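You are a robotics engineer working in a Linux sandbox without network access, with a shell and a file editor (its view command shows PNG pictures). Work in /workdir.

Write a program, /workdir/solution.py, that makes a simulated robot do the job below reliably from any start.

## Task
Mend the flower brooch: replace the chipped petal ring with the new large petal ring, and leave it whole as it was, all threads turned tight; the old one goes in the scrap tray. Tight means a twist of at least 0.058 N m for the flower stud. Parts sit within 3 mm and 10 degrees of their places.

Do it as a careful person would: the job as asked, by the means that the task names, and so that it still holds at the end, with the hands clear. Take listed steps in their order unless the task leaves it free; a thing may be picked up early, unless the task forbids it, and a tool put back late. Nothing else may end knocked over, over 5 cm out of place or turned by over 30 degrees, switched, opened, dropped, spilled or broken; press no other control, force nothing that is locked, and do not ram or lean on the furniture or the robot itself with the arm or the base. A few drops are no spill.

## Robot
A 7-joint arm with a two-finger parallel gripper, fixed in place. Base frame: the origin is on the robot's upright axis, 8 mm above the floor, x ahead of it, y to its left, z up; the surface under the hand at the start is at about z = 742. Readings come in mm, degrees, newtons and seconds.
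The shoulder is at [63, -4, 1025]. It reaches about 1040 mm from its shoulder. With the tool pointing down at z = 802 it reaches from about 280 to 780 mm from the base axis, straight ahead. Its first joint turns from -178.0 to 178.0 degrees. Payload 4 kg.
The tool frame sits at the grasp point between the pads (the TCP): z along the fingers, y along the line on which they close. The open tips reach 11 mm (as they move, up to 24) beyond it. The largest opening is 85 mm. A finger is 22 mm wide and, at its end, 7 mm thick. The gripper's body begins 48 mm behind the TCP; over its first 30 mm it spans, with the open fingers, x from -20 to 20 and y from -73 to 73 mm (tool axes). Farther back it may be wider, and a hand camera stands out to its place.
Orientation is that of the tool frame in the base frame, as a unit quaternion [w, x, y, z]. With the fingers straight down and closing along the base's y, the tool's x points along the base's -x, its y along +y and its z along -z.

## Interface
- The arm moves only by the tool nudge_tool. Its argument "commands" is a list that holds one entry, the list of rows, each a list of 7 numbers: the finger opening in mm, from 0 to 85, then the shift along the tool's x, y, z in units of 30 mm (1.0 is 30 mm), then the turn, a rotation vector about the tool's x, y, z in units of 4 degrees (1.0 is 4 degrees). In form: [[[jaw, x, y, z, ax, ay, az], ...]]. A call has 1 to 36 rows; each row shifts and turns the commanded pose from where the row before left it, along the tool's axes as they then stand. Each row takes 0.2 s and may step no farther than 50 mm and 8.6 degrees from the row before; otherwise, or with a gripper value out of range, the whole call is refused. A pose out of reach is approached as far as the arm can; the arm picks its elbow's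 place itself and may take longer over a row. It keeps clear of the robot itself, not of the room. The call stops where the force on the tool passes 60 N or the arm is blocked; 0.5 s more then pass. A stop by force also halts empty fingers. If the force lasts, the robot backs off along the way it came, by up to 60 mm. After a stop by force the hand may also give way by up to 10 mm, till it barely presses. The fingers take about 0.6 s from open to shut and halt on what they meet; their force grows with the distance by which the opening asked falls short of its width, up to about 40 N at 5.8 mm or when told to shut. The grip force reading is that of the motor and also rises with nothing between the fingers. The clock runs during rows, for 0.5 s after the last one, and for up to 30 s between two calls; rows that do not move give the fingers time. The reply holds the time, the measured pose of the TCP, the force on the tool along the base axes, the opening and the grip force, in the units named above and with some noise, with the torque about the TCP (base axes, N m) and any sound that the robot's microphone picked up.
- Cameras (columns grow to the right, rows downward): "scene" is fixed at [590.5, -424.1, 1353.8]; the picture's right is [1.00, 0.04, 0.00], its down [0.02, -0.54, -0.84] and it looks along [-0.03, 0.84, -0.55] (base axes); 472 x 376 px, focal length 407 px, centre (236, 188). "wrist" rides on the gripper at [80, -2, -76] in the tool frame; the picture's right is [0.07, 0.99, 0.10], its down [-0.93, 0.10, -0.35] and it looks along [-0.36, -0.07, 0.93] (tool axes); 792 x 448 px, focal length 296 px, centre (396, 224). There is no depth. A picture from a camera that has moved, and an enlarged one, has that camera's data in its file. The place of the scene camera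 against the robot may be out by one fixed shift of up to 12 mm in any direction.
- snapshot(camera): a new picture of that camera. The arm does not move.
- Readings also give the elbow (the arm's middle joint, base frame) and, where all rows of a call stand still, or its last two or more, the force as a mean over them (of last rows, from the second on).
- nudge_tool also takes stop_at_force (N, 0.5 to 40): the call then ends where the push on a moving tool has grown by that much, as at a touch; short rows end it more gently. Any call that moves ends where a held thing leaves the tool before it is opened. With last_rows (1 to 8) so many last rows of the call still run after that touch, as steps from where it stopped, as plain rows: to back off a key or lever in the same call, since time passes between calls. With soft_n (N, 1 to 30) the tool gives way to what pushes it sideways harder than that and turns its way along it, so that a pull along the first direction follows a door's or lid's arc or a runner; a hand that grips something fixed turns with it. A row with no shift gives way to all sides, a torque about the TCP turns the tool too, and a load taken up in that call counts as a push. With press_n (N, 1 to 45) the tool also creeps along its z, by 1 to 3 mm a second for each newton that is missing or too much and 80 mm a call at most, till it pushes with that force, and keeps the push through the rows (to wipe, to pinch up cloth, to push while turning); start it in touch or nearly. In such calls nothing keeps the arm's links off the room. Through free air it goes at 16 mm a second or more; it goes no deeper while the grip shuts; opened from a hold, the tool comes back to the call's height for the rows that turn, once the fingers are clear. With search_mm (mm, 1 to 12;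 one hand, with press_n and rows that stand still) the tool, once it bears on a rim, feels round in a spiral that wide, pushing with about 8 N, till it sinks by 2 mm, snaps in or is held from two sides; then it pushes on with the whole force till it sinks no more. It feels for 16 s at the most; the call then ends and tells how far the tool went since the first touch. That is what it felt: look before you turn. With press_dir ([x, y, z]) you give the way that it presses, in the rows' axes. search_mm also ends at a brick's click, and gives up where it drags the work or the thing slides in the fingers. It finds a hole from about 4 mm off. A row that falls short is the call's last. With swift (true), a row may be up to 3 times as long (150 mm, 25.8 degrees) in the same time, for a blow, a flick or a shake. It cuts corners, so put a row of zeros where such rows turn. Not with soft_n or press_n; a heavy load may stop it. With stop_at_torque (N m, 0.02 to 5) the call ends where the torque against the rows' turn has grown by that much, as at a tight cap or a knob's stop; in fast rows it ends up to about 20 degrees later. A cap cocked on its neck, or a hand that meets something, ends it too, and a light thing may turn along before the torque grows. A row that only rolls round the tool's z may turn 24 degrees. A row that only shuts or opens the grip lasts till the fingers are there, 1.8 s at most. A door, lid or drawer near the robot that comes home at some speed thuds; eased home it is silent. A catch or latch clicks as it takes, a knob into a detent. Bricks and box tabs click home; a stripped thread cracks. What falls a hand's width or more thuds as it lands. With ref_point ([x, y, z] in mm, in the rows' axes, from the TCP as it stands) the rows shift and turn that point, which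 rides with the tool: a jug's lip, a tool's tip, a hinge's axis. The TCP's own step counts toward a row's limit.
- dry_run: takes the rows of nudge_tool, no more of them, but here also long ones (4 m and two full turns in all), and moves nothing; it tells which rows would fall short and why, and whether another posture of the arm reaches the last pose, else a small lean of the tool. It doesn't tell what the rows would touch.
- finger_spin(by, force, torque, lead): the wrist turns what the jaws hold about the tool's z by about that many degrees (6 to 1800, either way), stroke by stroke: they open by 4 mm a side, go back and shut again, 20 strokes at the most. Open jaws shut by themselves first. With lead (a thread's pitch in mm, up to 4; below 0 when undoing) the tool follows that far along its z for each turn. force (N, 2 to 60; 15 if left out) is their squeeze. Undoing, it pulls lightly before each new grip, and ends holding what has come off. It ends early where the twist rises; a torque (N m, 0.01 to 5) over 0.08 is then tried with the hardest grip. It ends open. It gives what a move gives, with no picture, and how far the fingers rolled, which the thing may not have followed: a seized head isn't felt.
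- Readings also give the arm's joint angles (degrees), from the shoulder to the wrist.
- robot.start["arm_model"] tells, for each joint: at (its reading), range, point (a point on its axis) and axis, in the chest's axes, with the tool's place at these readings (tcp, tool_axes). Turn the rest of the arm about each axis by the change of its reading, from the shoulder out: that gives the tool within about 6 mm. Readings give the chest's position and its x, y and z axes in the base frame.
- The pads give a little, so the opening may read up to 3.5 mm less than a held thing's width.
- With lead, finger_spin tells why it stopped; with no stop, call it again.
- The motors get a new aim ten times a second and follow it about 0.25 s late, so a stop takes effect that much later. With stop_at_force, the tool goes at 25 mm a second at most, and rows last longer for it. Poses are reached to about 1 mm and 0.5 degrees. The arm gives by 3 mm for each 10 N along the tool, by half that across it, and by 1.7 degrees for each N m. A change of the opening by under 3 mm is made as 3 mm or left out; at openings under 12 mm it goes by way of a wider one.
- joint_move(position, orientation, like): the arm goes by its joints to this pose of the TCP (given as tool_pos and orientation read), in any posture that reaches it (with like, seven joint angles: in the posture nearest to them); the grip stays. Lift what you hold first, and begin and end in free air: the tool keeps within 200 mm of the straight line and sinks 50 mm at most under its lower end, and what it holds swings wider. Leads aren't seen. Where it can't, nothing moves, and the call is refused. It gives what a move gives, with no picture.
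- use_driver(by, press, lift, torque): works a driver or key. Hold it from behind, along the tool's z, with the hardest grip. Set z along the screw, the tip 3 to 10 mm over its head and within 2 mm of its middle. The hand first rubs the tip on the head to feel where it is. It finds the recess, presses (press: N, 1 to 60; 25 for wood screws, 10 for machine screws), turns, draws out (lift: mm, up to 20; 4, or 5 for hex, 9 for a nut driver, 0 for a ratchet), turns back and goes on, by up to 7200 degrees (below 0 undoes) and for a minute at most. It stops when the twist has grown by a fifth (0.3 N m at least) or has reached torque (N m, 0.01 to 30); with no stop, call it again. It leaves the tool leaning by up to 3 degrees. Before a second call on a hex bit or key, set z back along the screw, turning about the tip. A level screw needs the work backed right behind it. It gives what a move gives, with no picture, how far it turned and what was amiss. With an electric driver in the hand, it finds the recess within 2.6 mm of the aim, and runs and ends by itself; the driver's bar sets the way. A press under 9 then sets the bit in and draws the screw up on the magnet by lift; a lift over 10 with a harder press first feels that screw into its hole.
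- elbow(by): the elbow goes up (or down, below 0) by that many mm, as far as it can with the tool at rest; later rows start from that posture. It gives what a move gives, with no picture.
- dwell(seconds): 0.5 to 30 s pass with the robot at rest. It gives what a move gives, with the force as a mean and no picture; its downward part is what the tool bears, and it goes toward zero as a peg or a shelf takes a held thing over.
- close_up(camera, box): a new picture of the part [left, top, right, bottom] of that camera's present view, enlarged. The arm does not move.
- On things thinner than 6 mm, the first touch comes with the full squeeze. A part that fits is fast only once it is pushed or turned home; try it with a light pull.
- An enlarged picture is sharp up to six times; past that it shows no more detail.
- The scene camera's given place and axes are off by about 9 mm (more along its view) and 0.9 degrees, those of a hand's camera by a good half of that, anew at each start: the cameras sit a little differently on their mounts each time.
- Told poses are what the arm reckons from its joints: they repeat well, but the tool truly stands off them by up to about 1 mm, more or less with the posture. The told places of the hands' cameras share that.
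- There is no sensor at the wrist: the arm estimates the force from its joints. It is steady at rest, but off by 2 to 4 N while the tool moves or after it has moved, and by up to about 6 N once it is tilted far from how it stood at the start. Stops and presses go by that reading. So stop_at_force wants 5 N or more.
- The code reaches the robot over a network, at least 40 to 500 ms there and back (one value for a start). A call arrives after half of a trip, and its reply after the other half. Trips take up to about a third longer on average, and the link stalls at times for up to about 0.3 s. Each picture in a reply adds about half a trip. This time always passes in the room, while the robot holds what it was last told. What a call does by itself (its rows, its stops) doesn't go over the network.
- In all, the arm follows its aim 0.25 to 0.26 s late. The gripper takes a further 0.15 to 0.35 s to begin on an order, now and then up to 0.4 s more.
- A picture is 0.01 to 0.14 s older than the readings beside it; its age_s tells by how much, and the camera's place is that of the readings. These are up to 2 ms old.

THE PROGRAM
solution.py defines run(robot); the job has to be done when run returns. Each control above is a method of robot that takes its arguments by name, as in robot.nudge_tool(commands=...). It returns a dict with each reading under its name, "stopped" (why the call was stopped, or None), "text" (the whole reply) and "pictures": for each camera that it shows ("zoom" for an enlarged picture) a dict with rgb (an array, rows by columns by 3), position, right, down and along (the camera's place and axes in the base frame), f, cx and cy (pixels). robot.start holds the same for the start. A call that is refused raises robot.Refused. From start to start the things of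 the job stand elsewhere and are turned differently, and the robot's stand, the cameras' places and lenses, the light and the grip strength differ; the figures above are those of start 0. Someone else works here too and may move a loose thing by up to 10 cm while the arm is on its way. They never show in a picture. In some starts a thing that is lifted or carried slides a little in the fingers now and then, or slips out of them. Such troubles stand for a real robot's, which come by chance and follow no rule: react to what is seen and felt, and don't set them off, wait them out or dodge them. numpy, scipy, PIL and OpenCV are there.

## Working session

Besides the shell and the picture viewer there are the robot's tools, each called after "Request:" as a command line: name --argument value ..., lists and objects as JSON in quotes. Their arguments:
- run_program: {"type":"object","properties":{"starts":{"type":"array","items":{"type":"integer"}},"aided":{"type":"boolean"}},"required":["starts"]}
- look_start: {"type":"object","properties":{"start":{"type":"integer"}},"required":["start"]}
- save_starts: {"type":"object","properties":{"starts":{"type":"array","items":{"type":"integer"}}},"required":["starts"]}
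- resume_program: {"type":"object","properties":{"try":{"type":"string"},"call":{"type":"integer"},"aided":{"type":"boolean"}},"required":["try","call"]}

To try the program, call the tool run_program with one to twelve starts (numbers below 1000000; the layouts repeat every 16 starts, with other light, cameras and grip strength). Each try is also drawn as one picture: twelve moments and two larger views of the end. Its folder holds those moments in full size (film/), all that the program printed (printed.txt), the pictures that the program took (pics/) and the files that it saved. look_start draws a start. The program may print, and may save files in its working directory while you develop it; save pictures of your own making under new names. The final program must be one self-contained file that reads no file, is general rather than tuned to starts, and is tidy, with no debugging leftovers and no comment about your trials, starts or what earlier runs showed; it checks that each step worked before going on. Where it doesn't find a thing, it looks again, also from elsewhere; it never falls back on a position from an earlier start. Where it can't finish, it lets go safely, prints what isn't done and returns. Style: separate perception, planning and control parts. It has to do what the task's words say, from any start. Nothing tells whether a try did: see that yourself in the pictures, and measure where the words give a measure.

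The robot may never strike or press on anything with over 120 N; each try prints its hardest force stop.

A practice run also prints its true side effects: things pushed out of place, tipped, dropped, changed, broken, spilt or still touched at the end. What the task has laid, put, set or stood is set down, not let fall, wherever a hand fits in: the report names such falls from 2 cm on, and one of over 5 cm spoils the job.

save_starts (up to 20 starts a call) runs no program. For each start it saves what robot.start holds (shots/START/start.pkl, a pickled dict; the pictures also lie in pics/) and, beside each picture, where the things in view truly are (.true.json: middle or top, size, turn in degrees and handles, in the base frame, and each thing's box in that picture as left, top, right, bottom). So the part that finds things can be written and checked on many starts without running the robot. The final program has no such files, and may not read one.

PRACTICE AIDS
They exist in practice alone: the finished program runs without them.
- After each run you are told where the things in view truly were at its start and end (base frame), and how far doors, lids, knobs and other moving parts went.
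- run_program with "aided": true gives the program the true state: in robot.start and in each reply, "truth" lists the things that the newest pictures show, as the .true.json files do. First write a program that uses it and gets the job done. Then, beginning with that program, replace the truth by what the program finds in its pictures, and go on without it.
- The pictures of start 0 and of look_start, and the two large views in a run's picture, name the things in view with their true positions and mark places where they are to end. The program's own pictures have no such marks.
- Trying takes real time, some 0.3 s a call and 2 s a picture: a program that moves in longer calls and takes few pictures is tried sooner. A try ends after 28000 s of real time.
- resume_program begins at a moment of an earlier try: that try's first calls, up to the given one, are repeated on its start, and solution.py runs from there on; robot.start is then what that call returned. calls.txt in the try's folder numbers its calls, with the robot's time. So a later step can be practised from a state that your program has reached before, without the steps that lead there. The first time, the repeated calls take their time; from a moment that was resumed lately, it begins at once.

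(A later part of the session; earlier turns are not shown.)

```bash
cd /workdir && cat src/70_plan.py
```

```text
# --------------------------------------------------------------------------- planning
# The hand points down but for its lean. Its facing is the bearing of its camera's side; its swing
# is that bearing against the arm's own, and so about the angle of the last joint.

SHOULDER = np.array([60.0, 0.0, 1025.0])
WRIST_BEHIND, WRIST_REACH, WRIST_CRAMPED = 310.0, 715.0, 420.0
HOME_SWING, MAX_SWING = -115.0, 160.0
TRAVEL_HEIGHT, LOOKOUT_HEIGHT = 140.0, 250.0
PITCH_RANGE = (-60, 30)     # from camera up to camera down
CAMERA_AND_WRIST = np.array([[[40, -35, -130], [115, 35, -58]], [[-60, -46, -140], [60, 46, -92]],
                             [[-48, -48, -360], [75, 48, -140]]], float)
PAD_HALF_WIDTH, GRIP_LEVEL = 11.0, 4.0
FACE_DOWN = Pose(np.zeros(3), turn([180, 0, 0])).rolled(PETAL / 2)


def azimuth(point):
    return bearing(point - SHOULDER)


def hand_pose(point, facing, lean=(0, 0, 0)):
    side = heading(facing)
    return Pose(np.array(point, float), turn(lean) @ np.column_stack([side, np.cross(-UP, side), -UP]))


def pitched_hand(point, facing, pitch):
    return hand_pose(point, facing, pitch * heading(facing + 90))


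def lean_of(hand):
    axis = np.cross(-UP, hand.R[:, 2])
    return unit(axis) * math.degrees(math.atan2(np.linalg.norm(axis), -hand.R[2, 2]))


def swing_of(hand):
    return wrap(bearing(turn(-lean_of(hand)) @ hand.R[:, 0]) - azimuth(hand.p))


def wrist_of(hand):
    return hand.backed(WRIST_BEHIND).p


def overreach(hand):
    return np.linalg.norm(wrist_of(hand) - SHOULDER) - WRIST_REACH


def within_reach(hand, pivot):
    """The hand, tipped about a point toward the robot as far as the arm's length needs."""
    for _ in range(25):
        if overreach(hand) < 0:
            break
        hand = hand.swung(2 * heading(azimuth(pivot) - 90), pivot)
    return hand


def viewpoint(target, z, swing=HOME_SWING, past=50.0):
    """A hand at height z, `past` mm beyond the target, so that its camera is nearly over it."""
    facing = azimuth(target) + swing
    return within_reach(hand_pose(at_height(target - past * heading(facing), z), facing), target)


def lookouts(bench, near):
    """High viewpoints that together show the desk all round the vise, the nearest first."""
    stances = (0, 150), (0, -115), (0, -25), (0, 65), (220, -25), (220, 150), (-220, 150), (-220, -25)
    side = heading(azimuth(bench.vise.p) + 90)
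    hands = [viewpoint(bench.vise.p + aside * side, bench.desk + LOOKOUT_HEIGHT, swing, 0) for aside, swing in stances]
    return sorted(hands, key=lambda hand: round(abs((hand.p - near) @ side) / 50))


def calibration_hand(blossom, height, swing, lean, past):
    hand = viewpoint(blossom, blossom[2] + height, swing, past)
    return within_reach(hand.swung(lean * hand.R[:, 0], blossom), blossom)


CALIBRATION_VIEWS = ((180, 0, 0, 20), (110, 140, 0, 0), (55, 80, 0, 0), (65, 0, -25, 0), (65, 0, 25, 0),
                     (55, -40, 0, 0), (55, -145, 0, 0), (60, HOME_SWING, 0, 65))


def waypoints(start, goal, step, last_joint):
    """Poses along a straight line, turning the way round that the last joint allows."""
    first = last_joint + wrap(swing_of(start) - last_joint)
    roll = wrap(swing_of(goal) - first)
    swings = first, first + roll if abs(roll) < 15 else swing_of(goal)
    ends = [np.r_[hand.p, azimuth(hand.p) + swing, lean_of(hand)] for hand, swing in zip((start, goal), swings)]
    change = ends[1] - ends[0]
    count = max(1, np.linalg.norm(change[:3]) / step, abs(change[3]) / 8 + np.linalg.norm(change[4:]) / 3)
    return [hand_pose(way[:3], way[3], way[4:]) for way in np.linspace(*ends, math.ceil(count) + 1)[1:]]


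def obstacles(bench, part, place):
    """For each thing that the hand must keep off when it holds a part at a place, points on its top."""
    clouds = [bench.vise.apply(bench.size * VISE_TOPS)]
    if level_distance(place.p, bench.vise.p) > 8:
        clouds.append(bench.vise.apply(np.outer(np.arange(65, 100, 5), UP)))
    if bench.tray:
        clouds.append(bench.tray.apply(Frame(TRAY_SIZE[0] - 5, TRAY_SIZE[1] - 5, TRAY_SIZE[2]).points))
    if bench.holder:
        clouds += [bench.holder.apply(Frame(*HOLDER_SIZE).points - 5 * UP), bench.holder.apply(wreath(2, HOLDER_PIN, 4))]
    return clouds + [there.p + wreath(other.radius, other.height / 2, 24) for other, there in bench.places.items()
                     if other is not part and not (bench.at_post(there) and bench.at_post(place))]


def crowding(hand, boxes, clouds):
    """Grows from 0 as the hand comes within a few mm of things, there or on its way down."""
    way = hand, hand.backed(24), hand.backed(24).shifted(30 * UP)
    total = 0.0
    for cloud in clouds:
        points = np.vstack([pose.inverse().apply(cloud) for pose in way])[:, None]
        gap = np.maximum(boxes[:, 0] - points, points - boxes[:, 1]).max(-1).min()
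        total += max(0.0, 6 - gap) ** 2
    return total


def needs_pinch(bench, part, place):
    """A ring that lies on its face offers the pads no hold but the sides of two petals."""
    return part is not STUD and place.tilt > 170 and not bench.at_post(place)


def jaw_openings(bench, part, place):
    """The openings with which to reach round a part and to hold it."""
    if needs_pinch(bench, part, place):
        return part.pinch[0] * bench.size + np.array([6, -3])
    return part.width * bench.size + 13, 0 if part is STUD else part.width * bench.size - 4


def awkwardness(bench, part, place, swing):
    """A rating of hands at a part: low with room all round, within easy reach and near the given swing."""
    clouds, opening = obstacles(bench, part, place), jaw_openings(bench, part, place)[0]
    boxes = np.vstack([CAMERA_AND_WRIST, hand_boxes(opening - 13), hand_boxes(opening)])

    def rate(hand):
        lowest = hand.p[2] + np.min(CAMERA_AND_WRIST * hand.R[2], axis=1).sum(1).min()
        cramp = min(WRIST_CRAMPED, level_distance(hand.p, SHOULDER) - 50) - level_distance(wrist_of(hand), SHOULDER)
        strains = overreach(hand), cramp / 5, bench.desk + 10 - lowest, 10 * (abs(swing_of(hand)) - MAX_SWING)
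        return crowding(hand, boxes, clouds) + 5 * np.maximum(strains, 0).sum() + abs(swing_of(hand) - swing) / 45

    return rate


def tip_level(hand, opening):
    """The height of the lowest corner of the finger tips."""
    return hand.apply([0, 0, tip_reach(opening)])[2] - np.abs(hand.R[2, :2]) @ [PAD_HALF_WIDTH, opening / 2]


def grip_on(bench, part, place, roll, pitch):
    """The hand round a part, with its finger tips a little over what the part stands on."""
    width, clearance = part.width * bench.size, 2.5 if part is STUD and bench.at_post(place) else 1.3
    hand = (place @ pitched_hand(GRIP_LEVEL * UP, roll, pitch)).backed(tip_reach(width) - GRIP_LEVEL)
    if bench.at_post(place) and place.tilt > 160:
        return hand
    hand = hand.backed(clearance - part.height * bench.size / 2)
    return hand.backed(max(0.0, bench.foot(part, place) + clearance - tip_level(hand, width)) / -hand.R[2, 2])


def pinch_on(bench, part, place, roll):
    """The hand with the far corners of its pads beside two petals of a ring that lies on its face."""
    width, distance = np.multiply(part.pinch, bench.size)
    corner = place.p + distance * heading(place.yaw + roll) - part.height * bench.size / 2 * UP
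    return pitched_hand(corner, place.yaw + roll, -6) @ upright([PAD_HALF_WIDTH, 0, -tip_reach(width)])


def plan_grasp(bench, part, place, swing=HOME_SWING):
    """Rings are taken across two pairs of petals, the stud by its barrel.

    A part that has fallen over is taken so that pitching the camera up will stand it on its foot.
    """
    if place.tilt < 2.5:
        place = upright(place.p, place.yaw)
    rate, rolls = awkwardness(bench, part, place, swing), range(0, 360, 10) if part is STUD else PETALS + PETAL / 2
    if needs_pinch(bench, part, place):
        return min((pinch_on(bench, part, place, roll) for roll in rolls), key=rate)
    grips = []
    for pitch in [0] if bench.at_post(place) and place.tilt < 20 else range(-180, 180, 10):
        askew = min(0.6 * abs(pitch), 10 + 0.5 * max(0, -pitch % 360 - part.balance - 30))
        hands = (grip_on(bench, part, place, roll, pitch) for roll in rolls)
        grips += [(-rate(hand) - askew - 0.2 * (180 - hand.tilt) - 40 * abs(hand.R[2, 1]), hand)
                  for hand in hands if hand.tilt > 127]
    return best_first(grips)[0][1]


def close_viewpoint(bench, part, place):
    """A hand just short of where it would take a part that stood there, but higher beside the vise."""
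    hand = plan_grasp(bench, part, place if place.tilt < 20 else upright(place.p)).backed(30)
    if not bench.at_post(place) and level_distance(place.p, bench.vise.p) < part.radius + 60:
        hand = hand.backed(max(0.0, bench.desk + 120 - hand.p[2]))
    return within_reach(hand, place.p)


def plan_mounting(bench, part, held):
    """The hand that brings a held part to its seat, and how far over that the part clears the post."""
    seat = bench.seat(part) if held.tilt > 90 else bench.seat(NEW_RING) @ FACE_DOWN
    rolls, swing = (range(0, 360, 10), 90) if part is STUD else (PETALS, HOME_SWING)
    if part is SMALL_RING and held.tilt > 90 and abs(swing_of(seat @ held.inverse())) < MAX_SWING:
        rolls = [0]
    hand = min((seat.rolled(roll) @ held.inverse() for roll in rolls), key=awkwardness(bench, part, seat, swing))
    return hand, bench.desk + (POST_TOP + part.height / 2) * bench.size - seat.p[2]


def plan_setting_down(bench, part, held, spot, any_way_up):
    """The hand that sets a held part on a spot: so that it ends on its foot or, failing that, as it lay."""
    def unrest(pitch):
        tilt = (pitched_hand(spot, 0, pitch) @ held).tilt
        on_foot = tilt + 3 * max(0, tilt + 15 - part.balance) if tilt < part.balance else math.inf
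        return min(on_foot, 2 * abs(tilt - part.upset) + (0 if any_way_up else 200)) + 1.5 * max(0, abs(pitch) - 30)

    place = Pose(spot, (pitched_hand(spot, 0, min(np.arange(*PITCH_RANGE, 0.5), key=unrest)) @ held).R)
    hand = place @ held.inverse()
    hand = hand.shifted((spot[2] - min(bench.foot(part, place), tip_level(hand, part.width * bench.size))) * UP)
    rate = awkwardness(bench, part, place, HOME_SWING)
    return min((hand.swung(angle * UP, spot) for angle in range(0, 360, 10)), key=rate)


def goes_on_post(bench, part, held):
    """Whether a held part is due on the post, and sits straight enough in the fingers for that.

    A ring that lay on its face goes on the bare post, where the pads can get round it to turn it over.
    """
    if part is not STUD and held.tilt < 15:
        return not any(map(bench.on_post, PARTS))
    straight = held.tilt > 175 and abs(held.p[0]) < 2 if part is STUD else held.tilt > 160
    return straight and next_action(bench) == (part, "mount")


def parking_spot(bench, part, points, room):
    """A bare spot near the vise and no nearer to the desk's front edge than need be."""
    for other, place in bench.places.items():
        if other is not part:
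            room = np.minimum(room, level_distance(points, place.p) - other.radius)
    distance, reach = level_distance(points, bench.vise.p), level_distance(points, SHOULDER)
    outward = (points - bench.vise.p) @ heading(azimuth(bench.vise.p))
    usable = (room > part.radius + 20) & (distance > 115) & (reach < 685) & ((outward > -40) | (reach > 540))
    merit = np.minimum(room, 70) - 0.2 * distance - 0.15 * np.abs(outward - 40)
    return upright(points[usable][merit[usable].argmax()]) if usable.any() else None


def landing_place(bench, part, place):
    """Where to look first for a part that fell from a place."""
    if level_distance(place.p, bench.vise.p) < 25:
        return upright(bench.seat(part).p, place.yaw)
    return upright(at_height(place.p, bench.desk + part.height / 2), place.yaw)


def sits_right(bench, ring):
    """Whether a ring is in its seat; judged more strictly while it can still be set right with ease."""
    if not bench.on_post(ring):
        return False
    place, seat = bench.places[ring], bench.seat(ring)
    distance, angle = (2.8, 8.5) if any(bench.on_post(part) and part.seat > ring.seat for part in PARTS) else (2.2, 5)
    return np.linalg.norm(place.p - seat.p) < distance and max(place.tilt, abs(wrap(place.yaw - seat.yaw, PETAL))) < angle


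def next_action(bench):
    """The part to deal with next and what to do with it; None when the job is done."""
    stack = sorted(filter(bench.on_post, PARTS), key=lambda part: bench.places[part].p[2])
    if bench.lost:
        return bench.lost, "find"
    for part, place in bench.places.items():
        if part not in stack and place.p[2] > bench.desk + 45:
            return part, "put aside"
    if OLD_RING in stack[:-1]:
        return stack[-1], "put aside"
    if not bench.in_tray(OLD_RING):
        return OLD_RING, "scrap"
    for ring in (SMALL_RING, NEW_RING):
        if ring in bench.places and needs_pinch(bench, ring, bench.places[ring]):
            return (stack[-1], "put aside") if stack else (ring, "mount")
    for ring in (NEW_RING, SMALL_RING):
        if not sits_right(bench, ring):
            return (stack[-1], "put aside") if any(part.seat > ring.seat for part in stack) else (ring, "mount")
    if STUD not in stack or bench.thread == "jammed":
        return STUD, "mount"
    return None if bench.thread == "tight" else (STUD, "tighten")


def things_undone(bench):
    checks = (("the chipped ring is not in the scrap tray", bench.in_tray(OLD_RING)),
              ("the new ring is not in its seat", sits_right(bench, NEW_RING)),
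              ("the small ring is not in its seat", sits_right(bench, SMALL_RING)),
              ("the stud is not screwed tight", bench.on_post(STUD) and bench.thread == "tight"))
    return [fault for fault, done in checks if not done]
```

```bash
cd /workdir && cat src/90_job.py
```

```text
# --------------------------------------------------------------------------- the job

THREAD_PITCH = 0.7
TIGHT_TORQUE = 0.11
MAX_STEPS, MAX_SETBACKS = 90, 12


class Mender:
    """Does the job step by step, looking before and after each."""

    def __init__(self, robot):
        self.arm = Arm(robot)
        self.eyes = Eyes(robot, self.arm)
        self.bench = None
        self.part = self.held = None    # what the hand holds, and its pose in the tool frame
        self.overviews = []

    # ---- looking

    def go(self, hand):
        self.arm.travel(hand, self.bench.desk + TRAVEL_HEIGHT, 15.0 if self.part else 30.0)

    def load(self):
        if not self.part:
            return []
        half = np.abs(self.held.R[:, 2]) * self.part.height / 2 + np.hypot(*self.held.R[:, :2].T) * self.part.radius
        return [(self.held.p - half - 1, self.held.p + half + 1)]

    def vise_candidates(self):
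        """Where the vise may stand: by the scene picture, then from a sweep of the hand."""
        ahead = np.array([620, 0, ROUGH_DESK])
        for direction in (None, 30, 0, 60, -30, -60):
            if direction is not None:
                self.arm.unfold(viewpoint(turn(direction * UP) @ ahead, ROUGH_DESK + 270, 0, 0))
            feet = vise_feet(self.eyes.scene() if direction is None else self.eyes.wide())
            yield from [foot for foot in feet if level_distance(foot, SHOULDER) < 740][:2]

    def study_brooch(self, place):
        """Looks at the brooch from all sides, which also tells how the wrist camera sits."""
        self.arm.unfold(viewpoint(place, ROUGH_DESK + 260, 0, 20))
        feet = [foot for foot in vise_feet(self.eyes.wide()) if level_distance(foot, place) < 150]
        if not feet:
            raise Setback("this is not the vise")
        middle, views, blossoms = at_height(feet[0], ROUGH_DESK + SMALL_RING.seat), [], []
        for stance in CALIBRATION_VIEWS:
            self.arm.move(calibration_hand(middle, *stance))
            views.append(self.eyes.zoom(middle, 42))
            blossoms.append(find_blossom(views[-1], middle))
            if not blossoms[-1]:
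                raise Setback("no brooch is to be seen here")
            numbers, middle = calibrate_roughly(views, blossoms)
            self.eyes.correction = camera_correction(numbers)
        self.eyes.correction, self.bench = calibrate(views, blossoms)

    def find_brooch(self):
        self.arm.set_jaw(85)
        for place in self.vise_candidates():
            try:
                return self.study_brooch(place)
            except Setback as setback:
                print(f"Looking again: {setback}.")
                self.eyes.correction = upright([0, 0, 0])
                self.arm.rise(ROUGH_DESK + 260)
        raise Setback("the brooch was not found")

    def seek(self, name, find, first=()):
        """What find(view) gives from the first viewpoints or, failing that, from lookouts over the desk."""
        for hand in (*first, *lookouts(self.bench, self.bench.vise.p)):
            self.go(hand)
            found = find(self.eyes.wide(self.load()))
            if found:
                return found
        raise Setback(f"the {name} was not found")

    def look_at_vise(self):
        """Finds the vise from above, and moves what is on its post along with it."""
        bench = self.bench
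        for _ in range(3):
            self.go(viewpoint(bench.vise.p, bench.desk + TRAVEL_HEIGHT))
            view = self.eyes.zoom(bench.vise.p + 30 * UP, 66, self.load())
            close = find_vise(view, bench, 25)
            bench.move_vise(close or self.seek("vise", lambda wide: find_vise(wide, bench, 200)))
            if close:
                return view
        raise Setback("the vise cannot be made out")

    def look_at_tray(self):
        """Finds the tray, till two looks agree."""
        bench = self.bench
        for _ in range(4):
            known = bench.tray
            first = [viewpoint(known.p, bench.desk + TRAVEL_HEIGHT + 20, past=40)] if known else []
            bench.move_tray(self.seek("scrap tray", lambda view: find_box(view, bench, TRAY_SIZE, view.tool.p, 380), first))
            if known and level_distance(known.p, bench.tray.p) < 15:
                return
        raise Setback("the scrap tray cannot be made out")

    def glance(self, part, guess):
        return measure_part([self.eyes.zoom(guess.p, part.radius + 14)], self.bench, part, guess)

    def examine(self, part, guess, view, heights=()):
        """Closes in on what a view seems to show, measuring it anew at each height and from close by."""
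        bench, views = self.bench, [view]
        for height in (*heights, None):
            guess = measure_at_rest(views[-2:], bench, part, guess)
            if not (guess and could_lie(bench, part, guess)):
                return None
            if part is NEW_RING and not height and not bench.at_post(guess):
                bench.holder = find_box(self.eyes.wide(), bench, HOLDER_SIZE, guess.p, 110) or bench.holder
            self.arm.jaw = open_width(bench, part) + 10
            self.go(viewpoint(guess.p, bench.desk + height) if height else close_viewpoint(bench, part, guess))
            views.append(self.eyes.zoom(guess.p, part.radius + (30 if height else 14)))
        place = measure_at_rest(views[-2:], bench, part, guess)
        return place if place and could_lie(bench, part, place) else None

    def look_near(self, part, guess):
        """Looks for a part where it should be."""
        bench = self.bench
        if level_distance(guess.p, bench.vise.p) < 25:
            view, guess = self.look_at_vise(), bench.places[part]
        else:
            self.go(viewpoint(guess.p, bench.desk + TRAVEL_HEIGHT))
            view = self.eyes.zoom(guess.p, part.radius + 45)
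        spotted = [pose for _, pose in spot_part(view, bench, part, guess.p, 45)[:2]]
        return next(filter(None, (self.examine(part, pose, view) for pose in (guess, *spotted))), None)

    def hunt(self, part, near):
        """Searches the whole desk for a part."""
        bench, tried = self.bench, []
        for hand in lookouts(bench, near):
            self.arm.jaw = 85.0
            self.go(hand)
            hits = [(score, pose, tile) for tile in self.eyes.tiles()
                    for score, pose in spot_part(tile, bench, part, tile.on_level(tile.centre, bench.desk), 220)]
            fresh = [hit for hit in best_first(hits) if sum(level_distance(hit[1].p, p) < 15 for p in tried) < 2]
            for _, pose, tile in fresh[:4]:
                tried.append(pose.p)
                place = self.examine(part, pose, tile, (LOOKOUT_HEIGHT, TRAVEL_HEIGHT))
                if place:
                    return place
        raise Setback(f"the {part.name} was not found")

    def locate(self, part):
        """Finds a part and measures how it lies."""
        bench = self.bench
        bench.places[part] = self.look_near(part, bench.places[part]) or self.hunt(part, bench.places[part].p)
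        if part is bench.lost:
            bench.lost = None
        return bench.places[part]

    def survey(self):
        """Makes sure of the tray and the new ring before anything is taken apart."""
        bench = self.bench

        def find_tray(view):
            self.overviews.append(view)
            bench.tray = bench.tray or find_box(view, bench, TRAY_SIZE, view.tool.p, 380)
            return bench.tray and len(self.overviews) > 1

        self.seek("scrap tray", find_tray)
        rings = best_first([hit for view in self.overviews for hit in spot_part(view, bench, NEW_RING, view.tool.p, 380)])
        bench.places[NEW_RING] = rings[0][1] if rings else self.hunt(NEW_RING, bench.vise.p)

    def inspect(self):
        """Looks the finished work over: the old ring in the tray, then the brooch."""
        bench = self.bench
        self.look_at_tray()
        self.locate(OLD_RING)
        views = [self.look_at_vise()]
        self.go(viewpoint(bench.vise.p, bench.desk + TRAVEL_HEIGHT, past=0))
        views.append(self.eyes.zoom(bench.seat(SMALL_RING).p, 42))
        for ring in (NEW_RING, SMALL_RING):
            place = measure_covered_ring(views, bench, ring)
            if not place:
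                raise Setback(f"the {ring.name} cannot be made out in the brooch")
            bench.places[ring] = place

    # ---- handling

    def check_hold(self):
        """Measures how the part sits in the fingers now."""
        if not self.arm.gripping:
            raise Setback(f"the {self.part.name} is not in the fingers")
        place = self.glance(self.part, self.arm.pose @ self.held)
        if not place:
            raise Setback(f"the {self.part.name} cannot be made out in the fingers")
        self.held = self.arm.pose.inverse() @ place

    def reach_round(self, part, swing=HOME_SWING):
        """Brings the open fingers round a part; for a pinch, their tips go right down to what it lies on."""
        bench, place = self.bench, self.bench.places[part]
        hand = plan_grasp(bench, part, place, swing)
        self.arm.jaw = jaw_openings(bench, part, place)[0]
        self.go(hand.backed(24))
        height, step, beyond = (10, 1.0, 5) if needs_pinch(bench, part, place) else (16, 2.0, 0)
        self.arm.settle(hand.backed(height))
        if self.arm.feel(hand, step, beyond) > 3:
            raise Setback(f"something is in the way at the {part.name}")

    def take_up(self, part):
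        """Shuts the fingers on the part between them and lifts it."""
        place = self.bench.places.pop(part)
        self.part, self.held = part, self.arm.pose.inverse() @ place
        self.arm.set_jaw(jaw_openings(self.bench, part, place)[1])
        self.arm.move(self.arm.aim.shifted(32 * UP) if self.bench.at_post(place) else self.arm.aim.backed(32), 3.0)
        self.check_hold()

    def release(self):
        """Opens the fingers, draws back and sees how the part lies."""
        part, place = self.part, self.arm.pose @ self.held
        self.bench.places[part], self.part = place, None
        self.arm.set_jaw(jaw_openings(self.bench, part, place)[0])
        self.arm.move(self.arm.aim.backed(28), 8.0)
        self.bench.places[part] = (place.tilt < 20 and self.glance(part, place)) or self.locate(part)

    def set_down(self, spot):
        def resting():
            return plan_setting_down(self.bench, self.part, self.held, spot, any_way_up=self.part is OLD_RING)

        self.go(resting().shifted(30 * UP))
        self.check_hold()
        hand = resting()
        self.go(hand.shifted(25 * UP))
        if self.arm.feel(hand.shifted(6 * UP), 4.0) > 3 or abs(self.arm.feel(hand, beyond=6)) > 5:
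            self.overviews.clear()
            raise Setback(f"the {self.part.name} finds no rest there")
        self.release()

    def put_aside(self):
        def spot_in(*views):
            self.overviews += views
            return self.overviews and parking_spot(self.bench, self.part, *free_desk(self.overviews, self.bench.vise))

        self.set_down((spot_in() or self.seek("bare desk", spot_in)).p)

    def scrap(self):
        self.look_at_tray()
        self.set_down(self.bench.tray.p + TRAY_FLOOR * UP)

    def mount(self):
        """Threads the held part on the post. The stud comes to rest on the post's tip."""
        part, bench = self.part, self.bench
        self.look_at_vise()
        hand, clear = plan_mounting(bench, part, self.held)
        self.go(hand.shifted((clear + 18) * UP))
        if not still_there(self.eyes.zoom(bench.vise.p + 30 * UP, 66, self.load()), bench):
            raise Setback("the vise has moved")
        self.check_hold()
        if not goes_on_post(bench, part, self.held):
            return
        hand, clear = plan_mounting(bench, part, self.held)
        self.go(hand.shifted((clear + 12) * UP))
        self.arm.settle(hand.shifted((clear + 2) * UP))
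        short = self.arm.feel(hand.shifted((clear - 2) * UP) if part is STUD else hand, beyond=5)
        if not -3.5 < short < (3 if part is STUD else clear - 6):
            raise Setback(f"the {part.name} did not go on the post")
        if part is STUD:
            self.start_thread()
        else:
            self.release()

    def spin(self, **options):
        """Turns the stud between the fingers and lifts it if it comes off; gives the reason for the stop."""
        bench, start = self.bench, self.arm.pose
        stopped = self.arm.spin(**options)
        bench.places[STUD] = bench.places[STUD].shifted((self.arm.pose.p[2] - start.p[2]) * UP)
        if self.arm.opening < STUD.width * bench.size + 2:
            self.take_up(STUD)
        else:
            self.arm.move(self.arm.aim.backed(28), 8.0)
        return stopped

    def unscrew(self):
        self.reach_round(STUD, -90)
        if self.bench.thread == "tight":
            self.bench.thread = "loose"
        self.spin(by=-1800, lead=-THREAD_PITCH, force=25)

    def start_thread(self):
        self.bench.places[STUD], self.bench.thread, self.part = self.arm.pose @ self.held, "loose", None
        self.spin(by=200, lead=THREAD_PITCH, force=15, torque=TIGHT_TORQUE)

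    def tighten(self):
        """Screws the stud down. A twist that rises before the stud is home means a crossed thread."""
        self.reach_round(STUD, 90)
        if "twist" in self.spin(by=1800, lead=THREAD_PITCH, force=15, torque=TIGHT_TORQUE):
            proud = self.locate(STUD).p[2] - self.bench.seat(STUD).p[2]
            self.bench.thread = "tight" if proud < 1.8 else "jammed"

    # ---- the order of the work

    def step(self, part, action):
        """Does the next piece of an action."""
        bench = self.bench
        if not self.part:
            self.locate(part)
            if next_action(bench) != (part, action):
                return
            if action == "tighten":
                self.tighten()
            elif part is STUD and bench.on_post(STUD):
                self.unscrew()
            else:
                self.reach_round(part)
                self.take_up(part)
        elif self.part is OLD_RING:
            self.scrap()
        elif goes_on_post(bench, self.part, self.held):
            self.mount()
        else:
            self.put_aside()

    def recover(self):
        """After a setback: notes where a part was lost, and gets the hand clear."""
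        self.arm.wait(2.0)
        if self.part and not self.arm.gripping:
            self.bench.places[self.part] = landing_place(self.bench, self.part, self.arm.pose @ self.held)
            self.bench.lost, self.part = self.part, None
        self.arm.rise(self.bench.desk + TRAVEL_HEIGHT)

    def mend(self):
        self.find_brooch()
        self.survey()
        setbacks, upset = 0, False
        for _ in range(MAX_STEPS):
            try:
                if upset:
                    upset = False
                    self.recover()
                todo = next_action(self.bench)
                if todo:
                    self.step(*todo)
                    continue
                self.inspect()
                if not next_action(self.bench):
                    return
            except Setback as setback:
                setbacks, upset = setbacks + 1, True
                if setbacks > MAX_SETBACKS:
                    raise
                print(f"Trying again: {setback}.")
        raise Setback("the work makes no headway")

    def leave(self):
        """Sets down what the hand still holds, and lifts the hand clear."""
        desk = self.bench.desk if self.bench else ROUGH_DESK
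        if self.part and self.arm.gripping:
            try:
                self.put_aside()
            except Setback:
                self.arm.feel(Pose(at_height(self.arm.aim.p, desk), self.arm.aim.R), 3.0)
                self.arm.set_jaw(self.arm.opening + 13)
        self.arm.rise(desk + LOOKOUT_HEIGHT)


def run(robot):
    mender = Mender(robot)
    try:
        mender.mend()
        print("The brooch is mended and the chipped ring is in the scrap tray.")
    except (Setback, robot.Refused) as reason:
        faults = things_undone(mender.bench) if mender.bench else ["the brooch is as it was"]
        print(f"Stopped, as {reason}. Not done: {'; '.join(faults) or 'the last check'}.")
    try:
        mender.leave()
    except (Setback, robot.Refused) as reason:
        print(f"The hand is not clear: {reason}.")
```

```bash
cd /workdir && cat src/80_control.py src/50_things.py
```

```text
# --------------------------------------------------------------------------- control

class Arm:
    """Moves the hand. `aim` is the pose that the robot's commanded pose stands for."""

    def __init__(self, robot):
        self.robot = robot
        self.wait(0.5)
        self.aim, self.jaw = self.pose, min(85.0, self.opening)

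    def _read(self, reply):
        w, x, y, z = reply["orientation"]
        self.pose = Pose(np.array(reply["tool_pos"], float), Rotation.from_quat([x, y, z, w]).as_matrix())
        self.opening, self.last_joint = reply["grip_width"], reply["joint angles"][-1]
        return reply["stopped"] or ""

    def _follow(self, poses, **options):
        """Sends one call's rows; tells why it was stopped, and whether it got there."""
        rows = []
        for before, pose in zip([self.aim, *poses], poses):
            step = before.inverse() @ pose
            rows.append([float(v) for v in (self.jaw, *step.p / 30, *turn_vector(step.R) / 4)])
        stopped = self._read(self.robot.nudge_tool(commands=[rows], **options))
        arrived = not stopped and self.pose.near(poses[-1], 5, 2.5)
        self.aim = poses[-1] if arrived else self.pose
        if "left the tool" in stopped:
            raise Setback("a part slipped from the fingers")
        return stopped, arrived

    def wait(self, seconds):
        self._read(self.robot.dwell(seconds=seconds))

    def unfold(self, goal):
        """Goes to a pose high over the desk, into a posture with the elbow up."""
        x, y, z, w = Rotation.from_matrix(goal.R).as_quat().tolist()
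        posture = [azimuth(goal.p), 40, 0, 70, 0, 70, swing_of(goal)]
        self._read(self.robot.joint_move(position=goal.p.tolist(), orientation=[w, x, y, z], like=posture))
        self.aim = self.pose

    def move(self, goal, step=30.0):
        """Goes through free air."""
        for _ in range(8):
            poses = [*waypoints(self.aim, goal, step, self.last_joint), goal]
            stopped, arrived = self._follow(poses[:36])
            if stopped:
                raise Setback(f"the arm was stopped: {stopped}")
            if arrived and len(poses) <= 36:
                return
            step *= 1.0 if arrived else 0.7
        raise Setback("the arm does not reach there")

    def settle(self, goal):
        """Goes to a nearby pose in short stretches, taking out after each what error the arm has."""
        for pose in [*waypoints(self.aim, goal, 3.5, self.last_joint)[:-1], goal, goal, goal]:
            self.move(pose)
            if pose is goal and level_distance(self.pose.p, goal.p) < 0.5 and self.pose.near(goal, 1.0, 0.6):
                return
            self.aim = pose.nudged(0.5 * np.concatenate(pose.gap_to(self.pose)))

    def feel(self, goal, step=1.0, beyond=0.0):
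        """Goes slowly down to a pose, or up to `beyond` mm under it, till something holds the hand up.

        Tells how far over the pose that was. A stop on the way counts only when it repeats itself.
        """
        short = math.inf
        for _ in range(10):
            poses = waypoints(self.aim, goal.shifted(-beyond * UP), step, self.last_joint)
            stopped, _ = self._follow(poses[:36], stop_at_force=5)
            before, short = short, self.pose.p[2] - goal.p[2]
            if (stopped or len(poses) <= 36) and (short < 1.5 or before - short < 0.5):
                break
        return short

    def rise(self, z):
        if self.aim.p[2] < z - 2:
            raised = Pose(at_height(self.aim.p, z), self.aim.R)
            self.move(within_reach(raised, raised.p), 20.0)

    def travel(self, goal, z, step):
        """Goes to a pose, making its way sideways at height z or higher."""
        if level_distance(self.aim.p, goal.p) > 15 or not self.aim.near(goal, math.inf, 15):
            self.rise(z)
            if goal.p[2] < z - 2:
                over = Pose(at_height(goal.p, z), goal.R)
                self.move(within_reach(over, over.p), step)
        self.move(goal, step)

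    def set_jaw(self, opening):
        self.jaw = float(np.clip(opening, 0, 85))
        self._follow([self.aim] * 2)

    def spin(self, **options):
        """Turns what is between the fingers; tells why it stopped."""
        stopped = self._read(self.robot.finger_spin(**options))
        self.aim, self.jaw = self.pose, self.opening
        return stopped

    @property
    def gripping(self):
        return self.opening > self.jaw + 0.8


class Eyes:
    """Takes pictures. `load` holds a box in the tool frame round what the hand carries."""

    def __init__(self, robot, arm):
        self.robot, self.arm, self.correction = robot, arm, upright([0, 0, 0])
        self.lens = self.wide()

    def _view(self, picture, load):
        return View(picture, self.correction, self.arm.pose, [*hand_boxes(self.arm.opening), *load])

    def scene(self):
        return View(self.robot.snapshot(camera="scene")["pictures"]["scene"])

    def wide(self, load=()):
        return self._view(self.robot.snapshot(camera="wrist")["pictures"]["wrist"], load)

    def _enlarged(self, box, load=()):
        return self._view(self.robot.close_up(camera="wrist", box=[int(v) for v in box])["pictures"]["zoom"], load)

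    def tiles(self):
        """Enlarged pictures that together cover the wide one."""
        height, width = self.lens.rgb.shape[:2]
        for x, y in ((0.3, 0), (0.3, 0.3), (0.3, 0.6), (0, 0), (0, 0.3), (0.6, 0), (0.6, 0.3)):
            yield self._enlarged([x * width, y * height, (x + 0.4) * width, (y + 0.4) * height])

    def zoom(self, point, radius, load=()):
        """An enlarged picture of what lies within `radius` of a point."""
        camera = self.arm.pose @ self.lens.tool.inverse() @ self.lens.told @ self.correction
        pixels = self.lens.project(point + wreath(radius, 0, 8) @ camera.R.T, camera)
        size = np.array(self.lens.rgb.shape[1::-1])
        low = np.clip(pixels.min(0), 0, size - 60)
        return self._enlarged([*low, *np.clip(pixels.max(0), low + 60, size)], load)


# --------------------------------------------------------------------------- perception: the things

def chroma(lab):
    return np.hypot(lab[..., 1], lab[..., 2])


def hue(lab):
    return np.degrees(np.arctan2(lab[..., 2], lab[..., 1]))


def tinted(middle, spread, strength):
    """A test for colours of about this hue."""
    return lambda lab: (np.abs(wrap(hue(lab) - middle)) < spread) & (chroma(lab) > strength)


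def is_pale(lab):
    return (chroma(lab) < 30) & (lab[..., 0] > 25)


def is_gold(lab):
    return tinted(88, 52, 12)(lab) | (lab[..., 0] > 95)


is_red, is_green = tinted(22, 42, 15), tinted(145, 30, 20)


def wreath(radius, height, count):
    return np.array([radius * heading(a) + height * UP for a in np.arange(count) * 360 / count])


@dataclass(eq=False)
class Part:
    """A part of the brooch at its usual size, with its origin in its middle."""
    name: str
    shape: list
    radius: float
    height: float
    width: float        # between the pads
    seat: float         # how high over the desk its middle sits in the brooch
    colour: Callable
    skin: np.ndarray    # points that show this colour
    pinch: tuple = ()   # how wide two petals are, and how far from the middle
    grain: float = 0.6  # how finely it is searched for
    upset: float = 180  # its tilt when it has fallen over
    balance: float = 92  # the tilt from which it still drops on its foot
    doubt: tuple = (0.47, 0.67)   # likenesses under these are not the part; over them, surely so


PETAL = 45.0
PETALS = np.arange(0, 360, PETAL)
LARGE_SHAPE = [*(Lobe(a, 15.93, 0.9, 18.8, [11.45, 8.19, 1.2]) for a in PETALS),
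               Rim(5.95, 3.75, 24), Rim(2.35, 2.8, 12), Barrel(6.75, -5.3, 2.8)]
SMALL_SHAPE = [*(Lobe(a, 11.8, 1.2, 18.1, [6.8, 5.6, 1.6]) for a in PETALS),
               Rim(6.69, 2.85, 24), Rim(2.41, 3.0, 12), Barrel(7.2, -3.8, 2.4)]
STUD_SHAPE = [Lathe((5.66, -8.3), (7.22, -6.2), (7.22, 3.45), (6.56, 5.76), (3.4, 7.85), (0, 8.2)),
              Rim(2.96, -8.3, 20), Rim(5.66, -8.3, 32), Rim(7.22, 3.25, 20), Rim(6.56, 5.76, 40)]
STUD_BEADS = [Rim(7.25, height, 60) for height in (2.7, 3.3, 3.9)]

OLD_RING = Part("chipped petal ring", LARGE_SHAPE, 27.0, 10.6, 50.5, 69.1, is_red, wreath(14, 0.5, 24), (29.4, 16))
NEW_RING = replace(OLD_RING, name="new petal ring")
SMALL_RING = Part("small petal ring", SMALL_SHAPE, 18.3, 7.6, 34.2, 76.6, is_pale, wreath(12.5, 2, 24), (20.5, 11.6))
STUD = Part("flower stud", STUD_SHAPE, 7.2, 16.3, 14.1, 88.55, is_gold, wreath(3.5, 5.5, 24),
            grain=0.3, upset=88, balance=30, doubt=(0.5, 0.68))
PARTS = (OLD_RING, NEW_RING, SMALL_RING, STUD)

POST_TOP = 87.1
LEAVES, CLAMP = (-25, -155), 90
VISE_SHAPE = [Rim(50.05, 11.8, 96), *(Lobe(a, 23.1, 59.3, 0, [15.2, 7.6, 1.0], 40) for a in LEAVES),
              Rim(12.5, 62.75), Barrel(12.5, 60, 62.75), Barrel(20, 12, 52)]
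VISE_TOPS = np.vstack([*(wreath(r, z, 48) for r, z in ((50, 7), (40, 7), (30, 7), (20, 32), (20, 52))),
                       *(r * heading(arm + a) + z * UP for arm, z in ((LEAVES[0], 61), (LEAVES[1], 61), (CLAMP, 50))
                         for r, a in ((17, -24), (17, 24), (25, -18), (25, 18), (33, -10), (33, 10), (38, 0), (44, 0)))])
BLOSSOM_COVER = (Barrel(26, 69, 74),)
STUD_COVER = (Barrel(8, -3, 20),)
SMALL_RING_COVER = (Barrel(19, 3, 12), Barrel(8, -5, 28))
TRAY_SIZE, TRAY_FLOOR = (115, 95.5, 21), 4.0
HOLDER_SIZE, HOLDER_PIN = (86, 86, 11), 20.0
ROUGH_DESK = 742.0


@dataclass
class Bench:
    """What is known of the things on the desk."""
    size: float
    vise: Pose
    tray: Pose = None
    holder: Pose = None
    places: dict = field(default_factory=dict)
    lost: Part = None       # a part that has left the fingers and not been seen since
    thread: str = "tight"   # how the stud sits: tight, loose or jammed

    @property
    def desk(self):
        return self.vise.p[2]

    def model(self, part):
        return Model(part.shape, self.size)

    def seat(self, part):
        return self.vise.shifted(part.seat * self.size * UP)

    def foot(self, part, place):
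        """The height of the lowest point of a part."""
        hull = np.vstack([wreath(part.radius, part.height / 2, 24), wreath(7, -part.height / 2, 24)])
        return place.apply(hull * self.size)[:, 2].min()

    def at_post(self, place):
        return level_distance(place.p, self.vise.p) < 4 and place.p[2] > self.desk + 55

    def on_post(self, part):
        return part in self.places and self.at_post(self.places[part])

    def in_tray(self, part):
        place = self.places.get(part)
        inside = np.array(TRAY_SIZE) * [0.5, 0.5, 1] - [part.radius, part.radius, 5]
        return bool(place and self.tray and np.all(np.abs(self.tray.inverse().apply(place.p)) < inside))

    def move_vise(self, vise):
        for part in list(filter(self.on_post, PARTS)):
            self.places[part] = vise @ self.vise.inverse() @ self.places[part]
        self.vise = vise

    def move_tray(self, tray):
        for part in list(filter(self.in_tray, PARTS)):
            self.places[part] = self.places[part].shifted(tray.p - self.tray.p)
        self.tray = tray
```

```bash
cd /workdir && cat dev/build.sh; cat dev/t5.py; cat dev/harness.py; cat dev/x4.py; cat dev/r8.py | head -40; cat src/30_view.py
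```

```text
cd /workdir; if [ "$1" = final ]; then cat src/*.py > solution.py; else cat src/*.py dev/harness.py $1 > solution.py; fi; python3 -m py_compile solution.py && wc -l solution.py; rm -rf __pycache__
exec(open('/workdir/dev/lib.py').read())
def d(h): return f"lean {180-h.tilt:.0f} pitch {math.degrees(math.asin(-h.R[2,0])):.0f} swing {swing_of(h):.0f} wrist {level_distance(wrist_of(h),SHOULDER):.0f} z {h.p[2]-b.desk:.0f}"
for run in ('016_start12','016_start13','017_start31','022_start171'):
    c=list(cases(run,'free'))[0]; b=c['bench']; fd=free_desk([getview(run,n) for n in c['views']],b.vise); print(run,round(level_distance(b.vise.p,SHOULDER)))
    b.places={}; b.places[STUD]=parking_spot(b,STUD,*fd)
    for part,place in ((NEW_RING,(b.seat(NEW_RING)@FACE_DOWN).shifted(-1.5*UP)),(SMALL_RING,(b.seat(NEW_RING)@FACE_DOWN).shifted(-2.4*UP)),*((STUD,Pose(b.places[STUD].p+7.5*UP,turn(t*heading(a)))) for t,a in((88,0),(88,120),(88,240),(148,60),(173,0)))):
        t=time.time(); h=plan_grasp(b,part,place); t=time.time()-t; held=h.inverse()@place; s=parking_spot(b,part,*fd).p; g=plan_setting_down(b,part,held,s,False)
        print(' ',part.name[:5],round(place.tilt),d(h),'rate %.0f'%awkwardness(b,part,place,HOME_SWING)(h),held.p.round(),'|',d(g),'tilt %.0f rate %.0f drop %.1f'%((g@held).tilt,awkwardness(b,part,g@held,HOME_SWING)(g),b.foot(part,g@held)-b.desk))


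# ======== development harness (not part of the final program)
import pickle as _pk, time as _time, traceback as _tb
np.set_printoptions(precision=1, suppress=True, linewidth=220)
_S = dict(truth={}, call=0, t=0, views=[], m=None, last=None, real={})
_NAMES = {"new petal ring": "large petal ring"}

def _log(*a):
    with open('log.txt', 'a') as o: _print(f"[{_S['call']} {_S['t']:.0f}s]", *a, file=o)

_print = print
def print(*a, **k):
    _print(*a, **k)
    if 'file' not in k: _log('>>', *a)

class _Robot:
    def __init__(self, robot):
        self._r, self.Refused, self.start = robot, robot.Refused, robot.start
        for x in robot.start.get('truth') or []: _S['truth'][x['name']] = x
    def __getattr__(self, name):
        f = getattr(self._r, name)
        def call(**kw):
            t0 = _time.time(); r = f(**kw); _S['real'][name] = round(_S['real'].get(name, 0) + _time.time() - t0, 1); _S['call'] += 1; _S['t'] = r.get('time', _S['t'])
            for x in r.get('truth') or []: _S['truth'][x['name']] = x
            if 'tool_pos' in r: _S['last'] = r
            extra = [l for l in r['text'].split('\n') if 'sound' in l.lower() or 'short' in l.lower()]
            with open('trace.txt', 'a') as o:
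                print(_S['call'], name, {k: (v if k != 'commands' else (len(v[0]), v[0][0][0])) for k, v in kw.items()}, [r.get(k) for k in ('time', 'tool_pos', 'ft_force', 'torque', 'grip_width', 'gripper_force', 'joint angles', 'stopped')], extra, file=o)
            if name == 'finger_spin':
                _log('spin', kw, r.get('fingers rolled'), r.get('strokes'), r['stopped'], r['grip_width'], extra)
            elif extra or (r.get('stopped') and 'stop_at_force' not in kw):
                _log('   !', name, r.get('stopped'), extra)
            return r
        return call

def _true(name, pose, period=45):
    t = _S['truth'].get(_NAMES.get(name, name))
    if not t or 'centre' not in t: return ''
    if pose is None: return f"TRUE {t['centre']} yaw {t['yaw']} tilt {t['tilt']}"
    return f"ERR {pose.p - t['centre']} yaw {wrap(pose.yaw - t['yaw'], period):.1f} (true yaw {t['yaw']} tilt {t['tilt']})"

def _fmt(p): return 'None' if p is None else f"{p.p} yaw {p.yaw:.1f} tilt {p.tilt:.1f}"

def _wrap(name, after):
    f = globals()[name]
    def g(*a, **k):
        t0 = _time.time(); r = f(*a, **k)
        try: after(r, *a, **k)
        except Exception: _tb.print_exc()
        return r
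    globals()[name] = g

def _plain(p): return None if p is None else (p.p, p.R)
def _case(kind, views, bench, **k):
    d = dict(kind=kind, views=[v.n for v in views], size=bench.size, vise=_plain(bench.vise), tray=_plain(bench.tray), holder=_plain(bench.holder), places={p.name: _plain(q) for p, q in bench.places.items()}, truth=dict(_S['truth']), **k)
    with open('cases.pkl', 'ab') as o: _pk.dump(d, o)

def _a_measure(r, views, bench, part, guess, *a, **k):
    _case('measure', views, bench, part=part.name, guess=_plain(guess), result=_plain(r))
    m = _S['m']; held = ''
    if r and m.part is part:
        h = m.arm.pose.inverse() @ r; held = f"HELD {h.p} tilt {180 - h.tilt:.1f} w {m.arm.opening}"
    _log('  meas', part.name.split()[0], [v.n for v in views], _fmt(r), r and [round(float(likeness(v, bench, part, r)), 2) for v in views], held, _true(part.name, r))
def _a_spot(r, view, bench, part, near, radius, *a, **k):
    _case('spot', [view], bench, part=part.name, near=near, radius=radius)
    if radius > 300 or (radius > 60 and r) or (radius < 60 and len(r) != 1 and not bench.on_post(part)): _log('  spot', part.name.split()[0], view.n, radius, [f'{s:.2f} {p.p} {p.tilt:.0f}' for s, p in r], _true(part.name, None))
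def _a_vise(r, view, bench, radius):
    _case('vise', [view], bench, radius=radius, result=_plain(r))
    if not r or not r.near(bench.vise, 0.6, 0.5): _log('  vise', view.n, r and np.r_[r.p - bench.vise.p, r.yaw - bench.vise.yaw], _true('brooch vise', r, 360))
def _a_box(r, view, bench, sides, near, radius):
    _case('box', [view], bench, sides=sides, near=near, radius=radius, result=_plain(r))
    name = 'scrap tray' if sides == TRAY_SIZE else 'petal holder'
    if r or sides == TRAY_SIZE: _log('  box', name, view.n, _fmt(r), _true(name, r, 90))
_wrap('measure_part', _a_measure); _wrap('spot_part', _a_spot); _wrap('find_vise', _a_vise); _wrap('find_box', _a_box)
_wrap('calibrate', lambda r, *a: _log('cal', r[0].p, 'size %.3f' % r[1].size, _fmt(r[1].vise), _true('brooch vise', r[1].vise.shifted(43.5 * r[1].size * UP), 360)))
_wrap('free_desk', lambda r, views, vise: _case('free', views, _S['m'].bench))

def _method(name, show=False):
    f = getattr(Mender, name, None)
    if f is None: return
    def g(self, *a, **k):
        _S['m'] = self
        if not show: _log(name.upper(), *[getattr(x, 'name', x) for x in a if not isinstance(x, Pose)])
        r = f(self, *a, **k)
        if show: _log(' ', name, '->', np.round(r, 1), 'F', _S['last']['ft_force'])
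        return r
    setattr(Mender, name, g)
for _n in ('find_brooch', 'take_up', 'set_down', 'mount', 'unscrew', 'tighten', 'recover', 'inspect', 'hunt', 'leave'): _method(_n)


_feel0 = Arm.feel
def _feel(self, goal, step=1.0, beyond=0.0):
    n = _S['call']; r = _feel0(self, goal, step, beyond)
    if beyond or r > 1 or _S['call'] - n > 1: _log('  feel', beyond, '->', round(r, 1), 'calls', _S['call'] - n, 'F', _S['last']['ft_force'])
    return r
Arm.feel = _feel
_wrap('still_there', lambda r, view, bench: _log('  still', view.n, round(agreement(view, Model(VISE_SHAPE[:1], bench.size, (*VISE_SHAPE[1:], *BLOSSOM_COVER)), bench.vise), 2)))
def _a_rest(r, views, bench, part, g):
    if part is STUD and bench.at_post(g):
        _case('rest', views, bench, part=part.name, guess=_plain(g), result=_plain(r))
        _log('  onpost', [v.n for v in views], r and r.p - bench.seat(STUD).p, r and np.array([likeness(v, bench, part, r) for v in views]).round(2).tolist(), _true('flower stud', r))
_wrap('measure_at_rest', _a_rest)
_wrap('measure_covered_ring', lambda r, views, bench, ring: _log('  covered', ring.name, [v.n for v in views], r and np.r_[r.p - bench.seat(ring).p, wrap(r.yaw - bench.vise.yaw, 45), r.tilt], r and [round(agreement(v, Model(ring.shape, bench.size, STUD_COVER if ring is SMALL_RING else SMALL_RING_COVER), r), 2) for v in views], _true(ring.name, r)))

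_view0 = Eyes._view
def _view(self, picture, load):
    v = _view0(self, picture, load); v.n = _S['call']
    d = dict(picture); d['rgb'] = cv2.imencode('.png', v.rgb)[1]
    _pk.dump(dict(pic=d, corr=_plain(self.correction), tool=_plain(v.tool), blinds=v.blinds, truth=dict(_S['truth'])), open('v%04d.pkl' % v.n, 'wb'))
    return v
Eyes._view = _view
View.n = -1

_run = run
def run(robot):
    t0 = _time.time(); c0 = _time.process_time()
    try: _run(_Robot(robot))
    finally: _log('END real %.0f cpu %.0f' % (_time.time() - t0, _time.process_time() - c0), _S['real'])


def _which(robot):
    return int(np.argmin(np.linalg.norm(np.array([[380.6, 318.7], [337.5, 312.3], [459.8, 8.9], [541.8, 41.2], [415.9, 280.9], [444.4, 51.2], [462.7, -63.0], [335.0, 314.3], [281.7, 323.8], [252.4, 383.8], [532.7, -108.6], [411.8, -100.5], [343.9, 308.8], [430.6, -63.0], [474.3, 264.1], [406.1, 318.7]]) - robot.start['tool_pos'][:2], axis=1)))

def _tr(m, tag, *names):
    _log('TRUTH', tag, [(k.split()[0], _S['truth'][k]['centre'], _S['truth'][k]['tilt']) for k in names])

def _drop(m, goal, frac):
    """opens the jaw in mid-carry"""
    a = m.arm; poses = waypoints(a.aim, goal, 15.0, a.last_joint)[:30]; k = int(frac * len(poses)); poses = poses[:k + 4]; rows = []
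    for i, (before, pose) in enumerate(zip([a.aim, *poses], poses)):
        step = before.inverse() @ pose
        rows.append([float(v) for v in (a.jaw if i < k else a.opening + 8, *step.p / 30, *turn_vector(step.R) / 4)])
    a._read(a.robot.nudge_tool(commands=[rows])); a.aim = a.pose; a.set_jaw(a.jaw); _log('DROPPED', m.part.name, a.pose.p)

def _upright_again(m, part, tries=4):
    for k in range(tries):
        try:
            p = m.locate(part)
            if p.tilt < 10 and level_distance(p.p, m.bench.vise.p) > 80: _log('UPRIGHT after', k); return True
            m.reach_round(part); m.take_up(part); m.put_aside()
        except Setback as s:
            _log('SETBACK', s); m.recover()
            if 'not found' in str(s): return False
            if m.part:
                try: m.leave()
                except Setback: return False
                if m.part: m.bench.places[part] = m.arm.pose @ m.held; m.part = None
    return False

def run(robot):
    n = _which(robot); rng = np.random.default_rng(n)
    m = Mender(_Robot(robot)); m.find_brooch(); m.survey(); a = m.arm; b = m.bench
    if n % 2 == 0:
        part = NEW_RING
    else:
        part = STUD
        while not m.part: m.step(STUD, 'put aside')
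    for k in range(3):
        if not m.part:
            m.locate(part); m.reach_round(part); m.take_up(part)
        spot = parking_spot(b, part, *free_desk(m.overviews, b.vise)).p
        if k == 1 and part is NEW_RING:
            h = pitched_hand(spot + 60 * UP, azimuth(spot), -60); m.go(h); a.set_jaw(70); a.set_jaw(40)
        else:
            m.go(viewpoint(b.vise.p, b.desk + 140, past=0))
            _drop(m, viewpoint(spot, b.desk + 140, past=0), rng.uniform(0.3, 0.7))
        m.recover()
        if not _upright_again(m, part): break
    a.rise(b.desk + 250)

def _restore(robot):
    m=Mender(_Robot(robot)); _S['m']=m
    m.eyes.correction=camera_correction(np.array([-1.176, 1.001, 11.575, -0.199, -0.171, -0.264]))
    m.bench=Bench(1.0044942035743654,camera_correction(np.array([444.997, 297.502, 742.302, 0.0, 0.0, -11.935])),camera_correction(np.array([349.143, 427.559, 742.302, -0.001, -0.001, 163.36])),camera_correction(np.array([655.03, 259.663, 742.305, 0.003, -0.002, 42.562])))
    m.bench.places={PARTS[0]: camera_correction(np.array([444.997, 297.502, 811.712, 0.0, 0.0, -11.935])), PARTS[2]: camera_correction(np.array([444.997, 297.502, 819.246, 0.0, 0.0, -11.935])), PARTS[3]: camera_correction(np.array([444.997, 297.502, 831.25, 0.0, 0.0, -11.935])), PARTS[1]: camera_correction(np.array([481.87, 425.287, 747.602, 0.0, 0.0, 42.603]))}
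    return m
# --------------------------------------------------------------------------- perception: pictures

class View:
    """A picture with its camera; `blinds` are boxes in the frame `tool` that block its sight."""

    def __init__(self, picture, correction=None, tool=None, blinds=()):
        self.rgb = np.ascontiguousarray(picture["rgb"], np.uint8)
        self.f = picture["f"]
        self.centre = np.array([picture["cx"], picture["cy"]]) - 0.5
        axes = np.array([picture[k] for k in ("right", "down", "along")], float).T
        self.told = Pose(np.array(picture["position"], float), Rotation.from_matrix(axes).as_matrix())
        self.camera = self.told @ correction if correction else self.told
        self.tool, self.blinds = tool, blinds
        lab = cv2.cvtColor(self.rgb.astype(np.float32) / 255, cv2.COLOR_RGB2Lab)
        self.lab = cv2.GaussianBlur(lab, (0, 0), 0.9)

    def project(self, points, camera=None):
        local = (camera or self.camera).inverse().apply(points)
        return self.f * local[..., :2] / np.maximum(local[..., 2:], 1e-3) + self.centre

    def on_level(self, pixel, z):
        ray = self.camera.R @ np.append((np.asarray(pixel) - self.centre) / self.f, 1)
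        return self.camera.p + ray * (z - self.camera.p[2]) / ray[2]

    def pixels_per_mm(self, point):
        return self.f / max(self.camera.inverse().apply(point)[2], 1.0)

    def colours(self, pixels):
        grid = np.asarray(pixels, np.float32).reshape(len(pixels), -1, 2)
        values = cv2.remap(self.lab, grid, None, cv2.INTER_LINEAR, borderMode=cv2.BORDER_REPLICATE)
        return values.reshape(*np.shape(pixels)[:-1], 3)

    def sees(self, points):
        """Which points lie in the picture and not behind the hand."""
        pixels = self.project(points)
        seen = np.all((pixels > 2) & (pixels < np.array(self.rgb.shape[1::-1]) - 3), axis=-1)
        if self.tool is not None:
            to_tool = self.tool.inverse()
            eye = to_tool.apply(self.camera.p)
            rays = to_tool.apply(points) - eye + 1e-9
            for low, high in self.blinds:
                a, b = (low - eye) / rays, (high - eye) / rays
                enter, leave = np.minimum(a, b).max(-1), np.maximum(a, b).min(-1)
                seen &= (enter > leave) | (enter > 1) | (leave < 0)
        return seen


def tip_reach(opening):
    """How far the finger tips stand beyond the TCP."""
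    return math.sqrt(57.5 ** 2 - (opening / 2 - 5.5) ** 2) - 33.0


def hand_boxes(opening):
    """Boxes in the tool frame round the pads, the finger links and the gripper's body."""
    half, tip = opening / 2, tip_reach(opening)
    boxes = [([-38, -45, -150], [38, 45, -48])]
    for near, far, width, front in ((half - 0.3, half + 8, 11.7, tip + 0.7), (half + 3, half + 20, 14, tip - 13),
                                    (half + 3, 75, 20, tip - 36)):
        boxes += [([-width, near, -60], [width, far, front]), ([-width, -far, -60], [width, -near, front])]
    return np.array(boxes, float)
```

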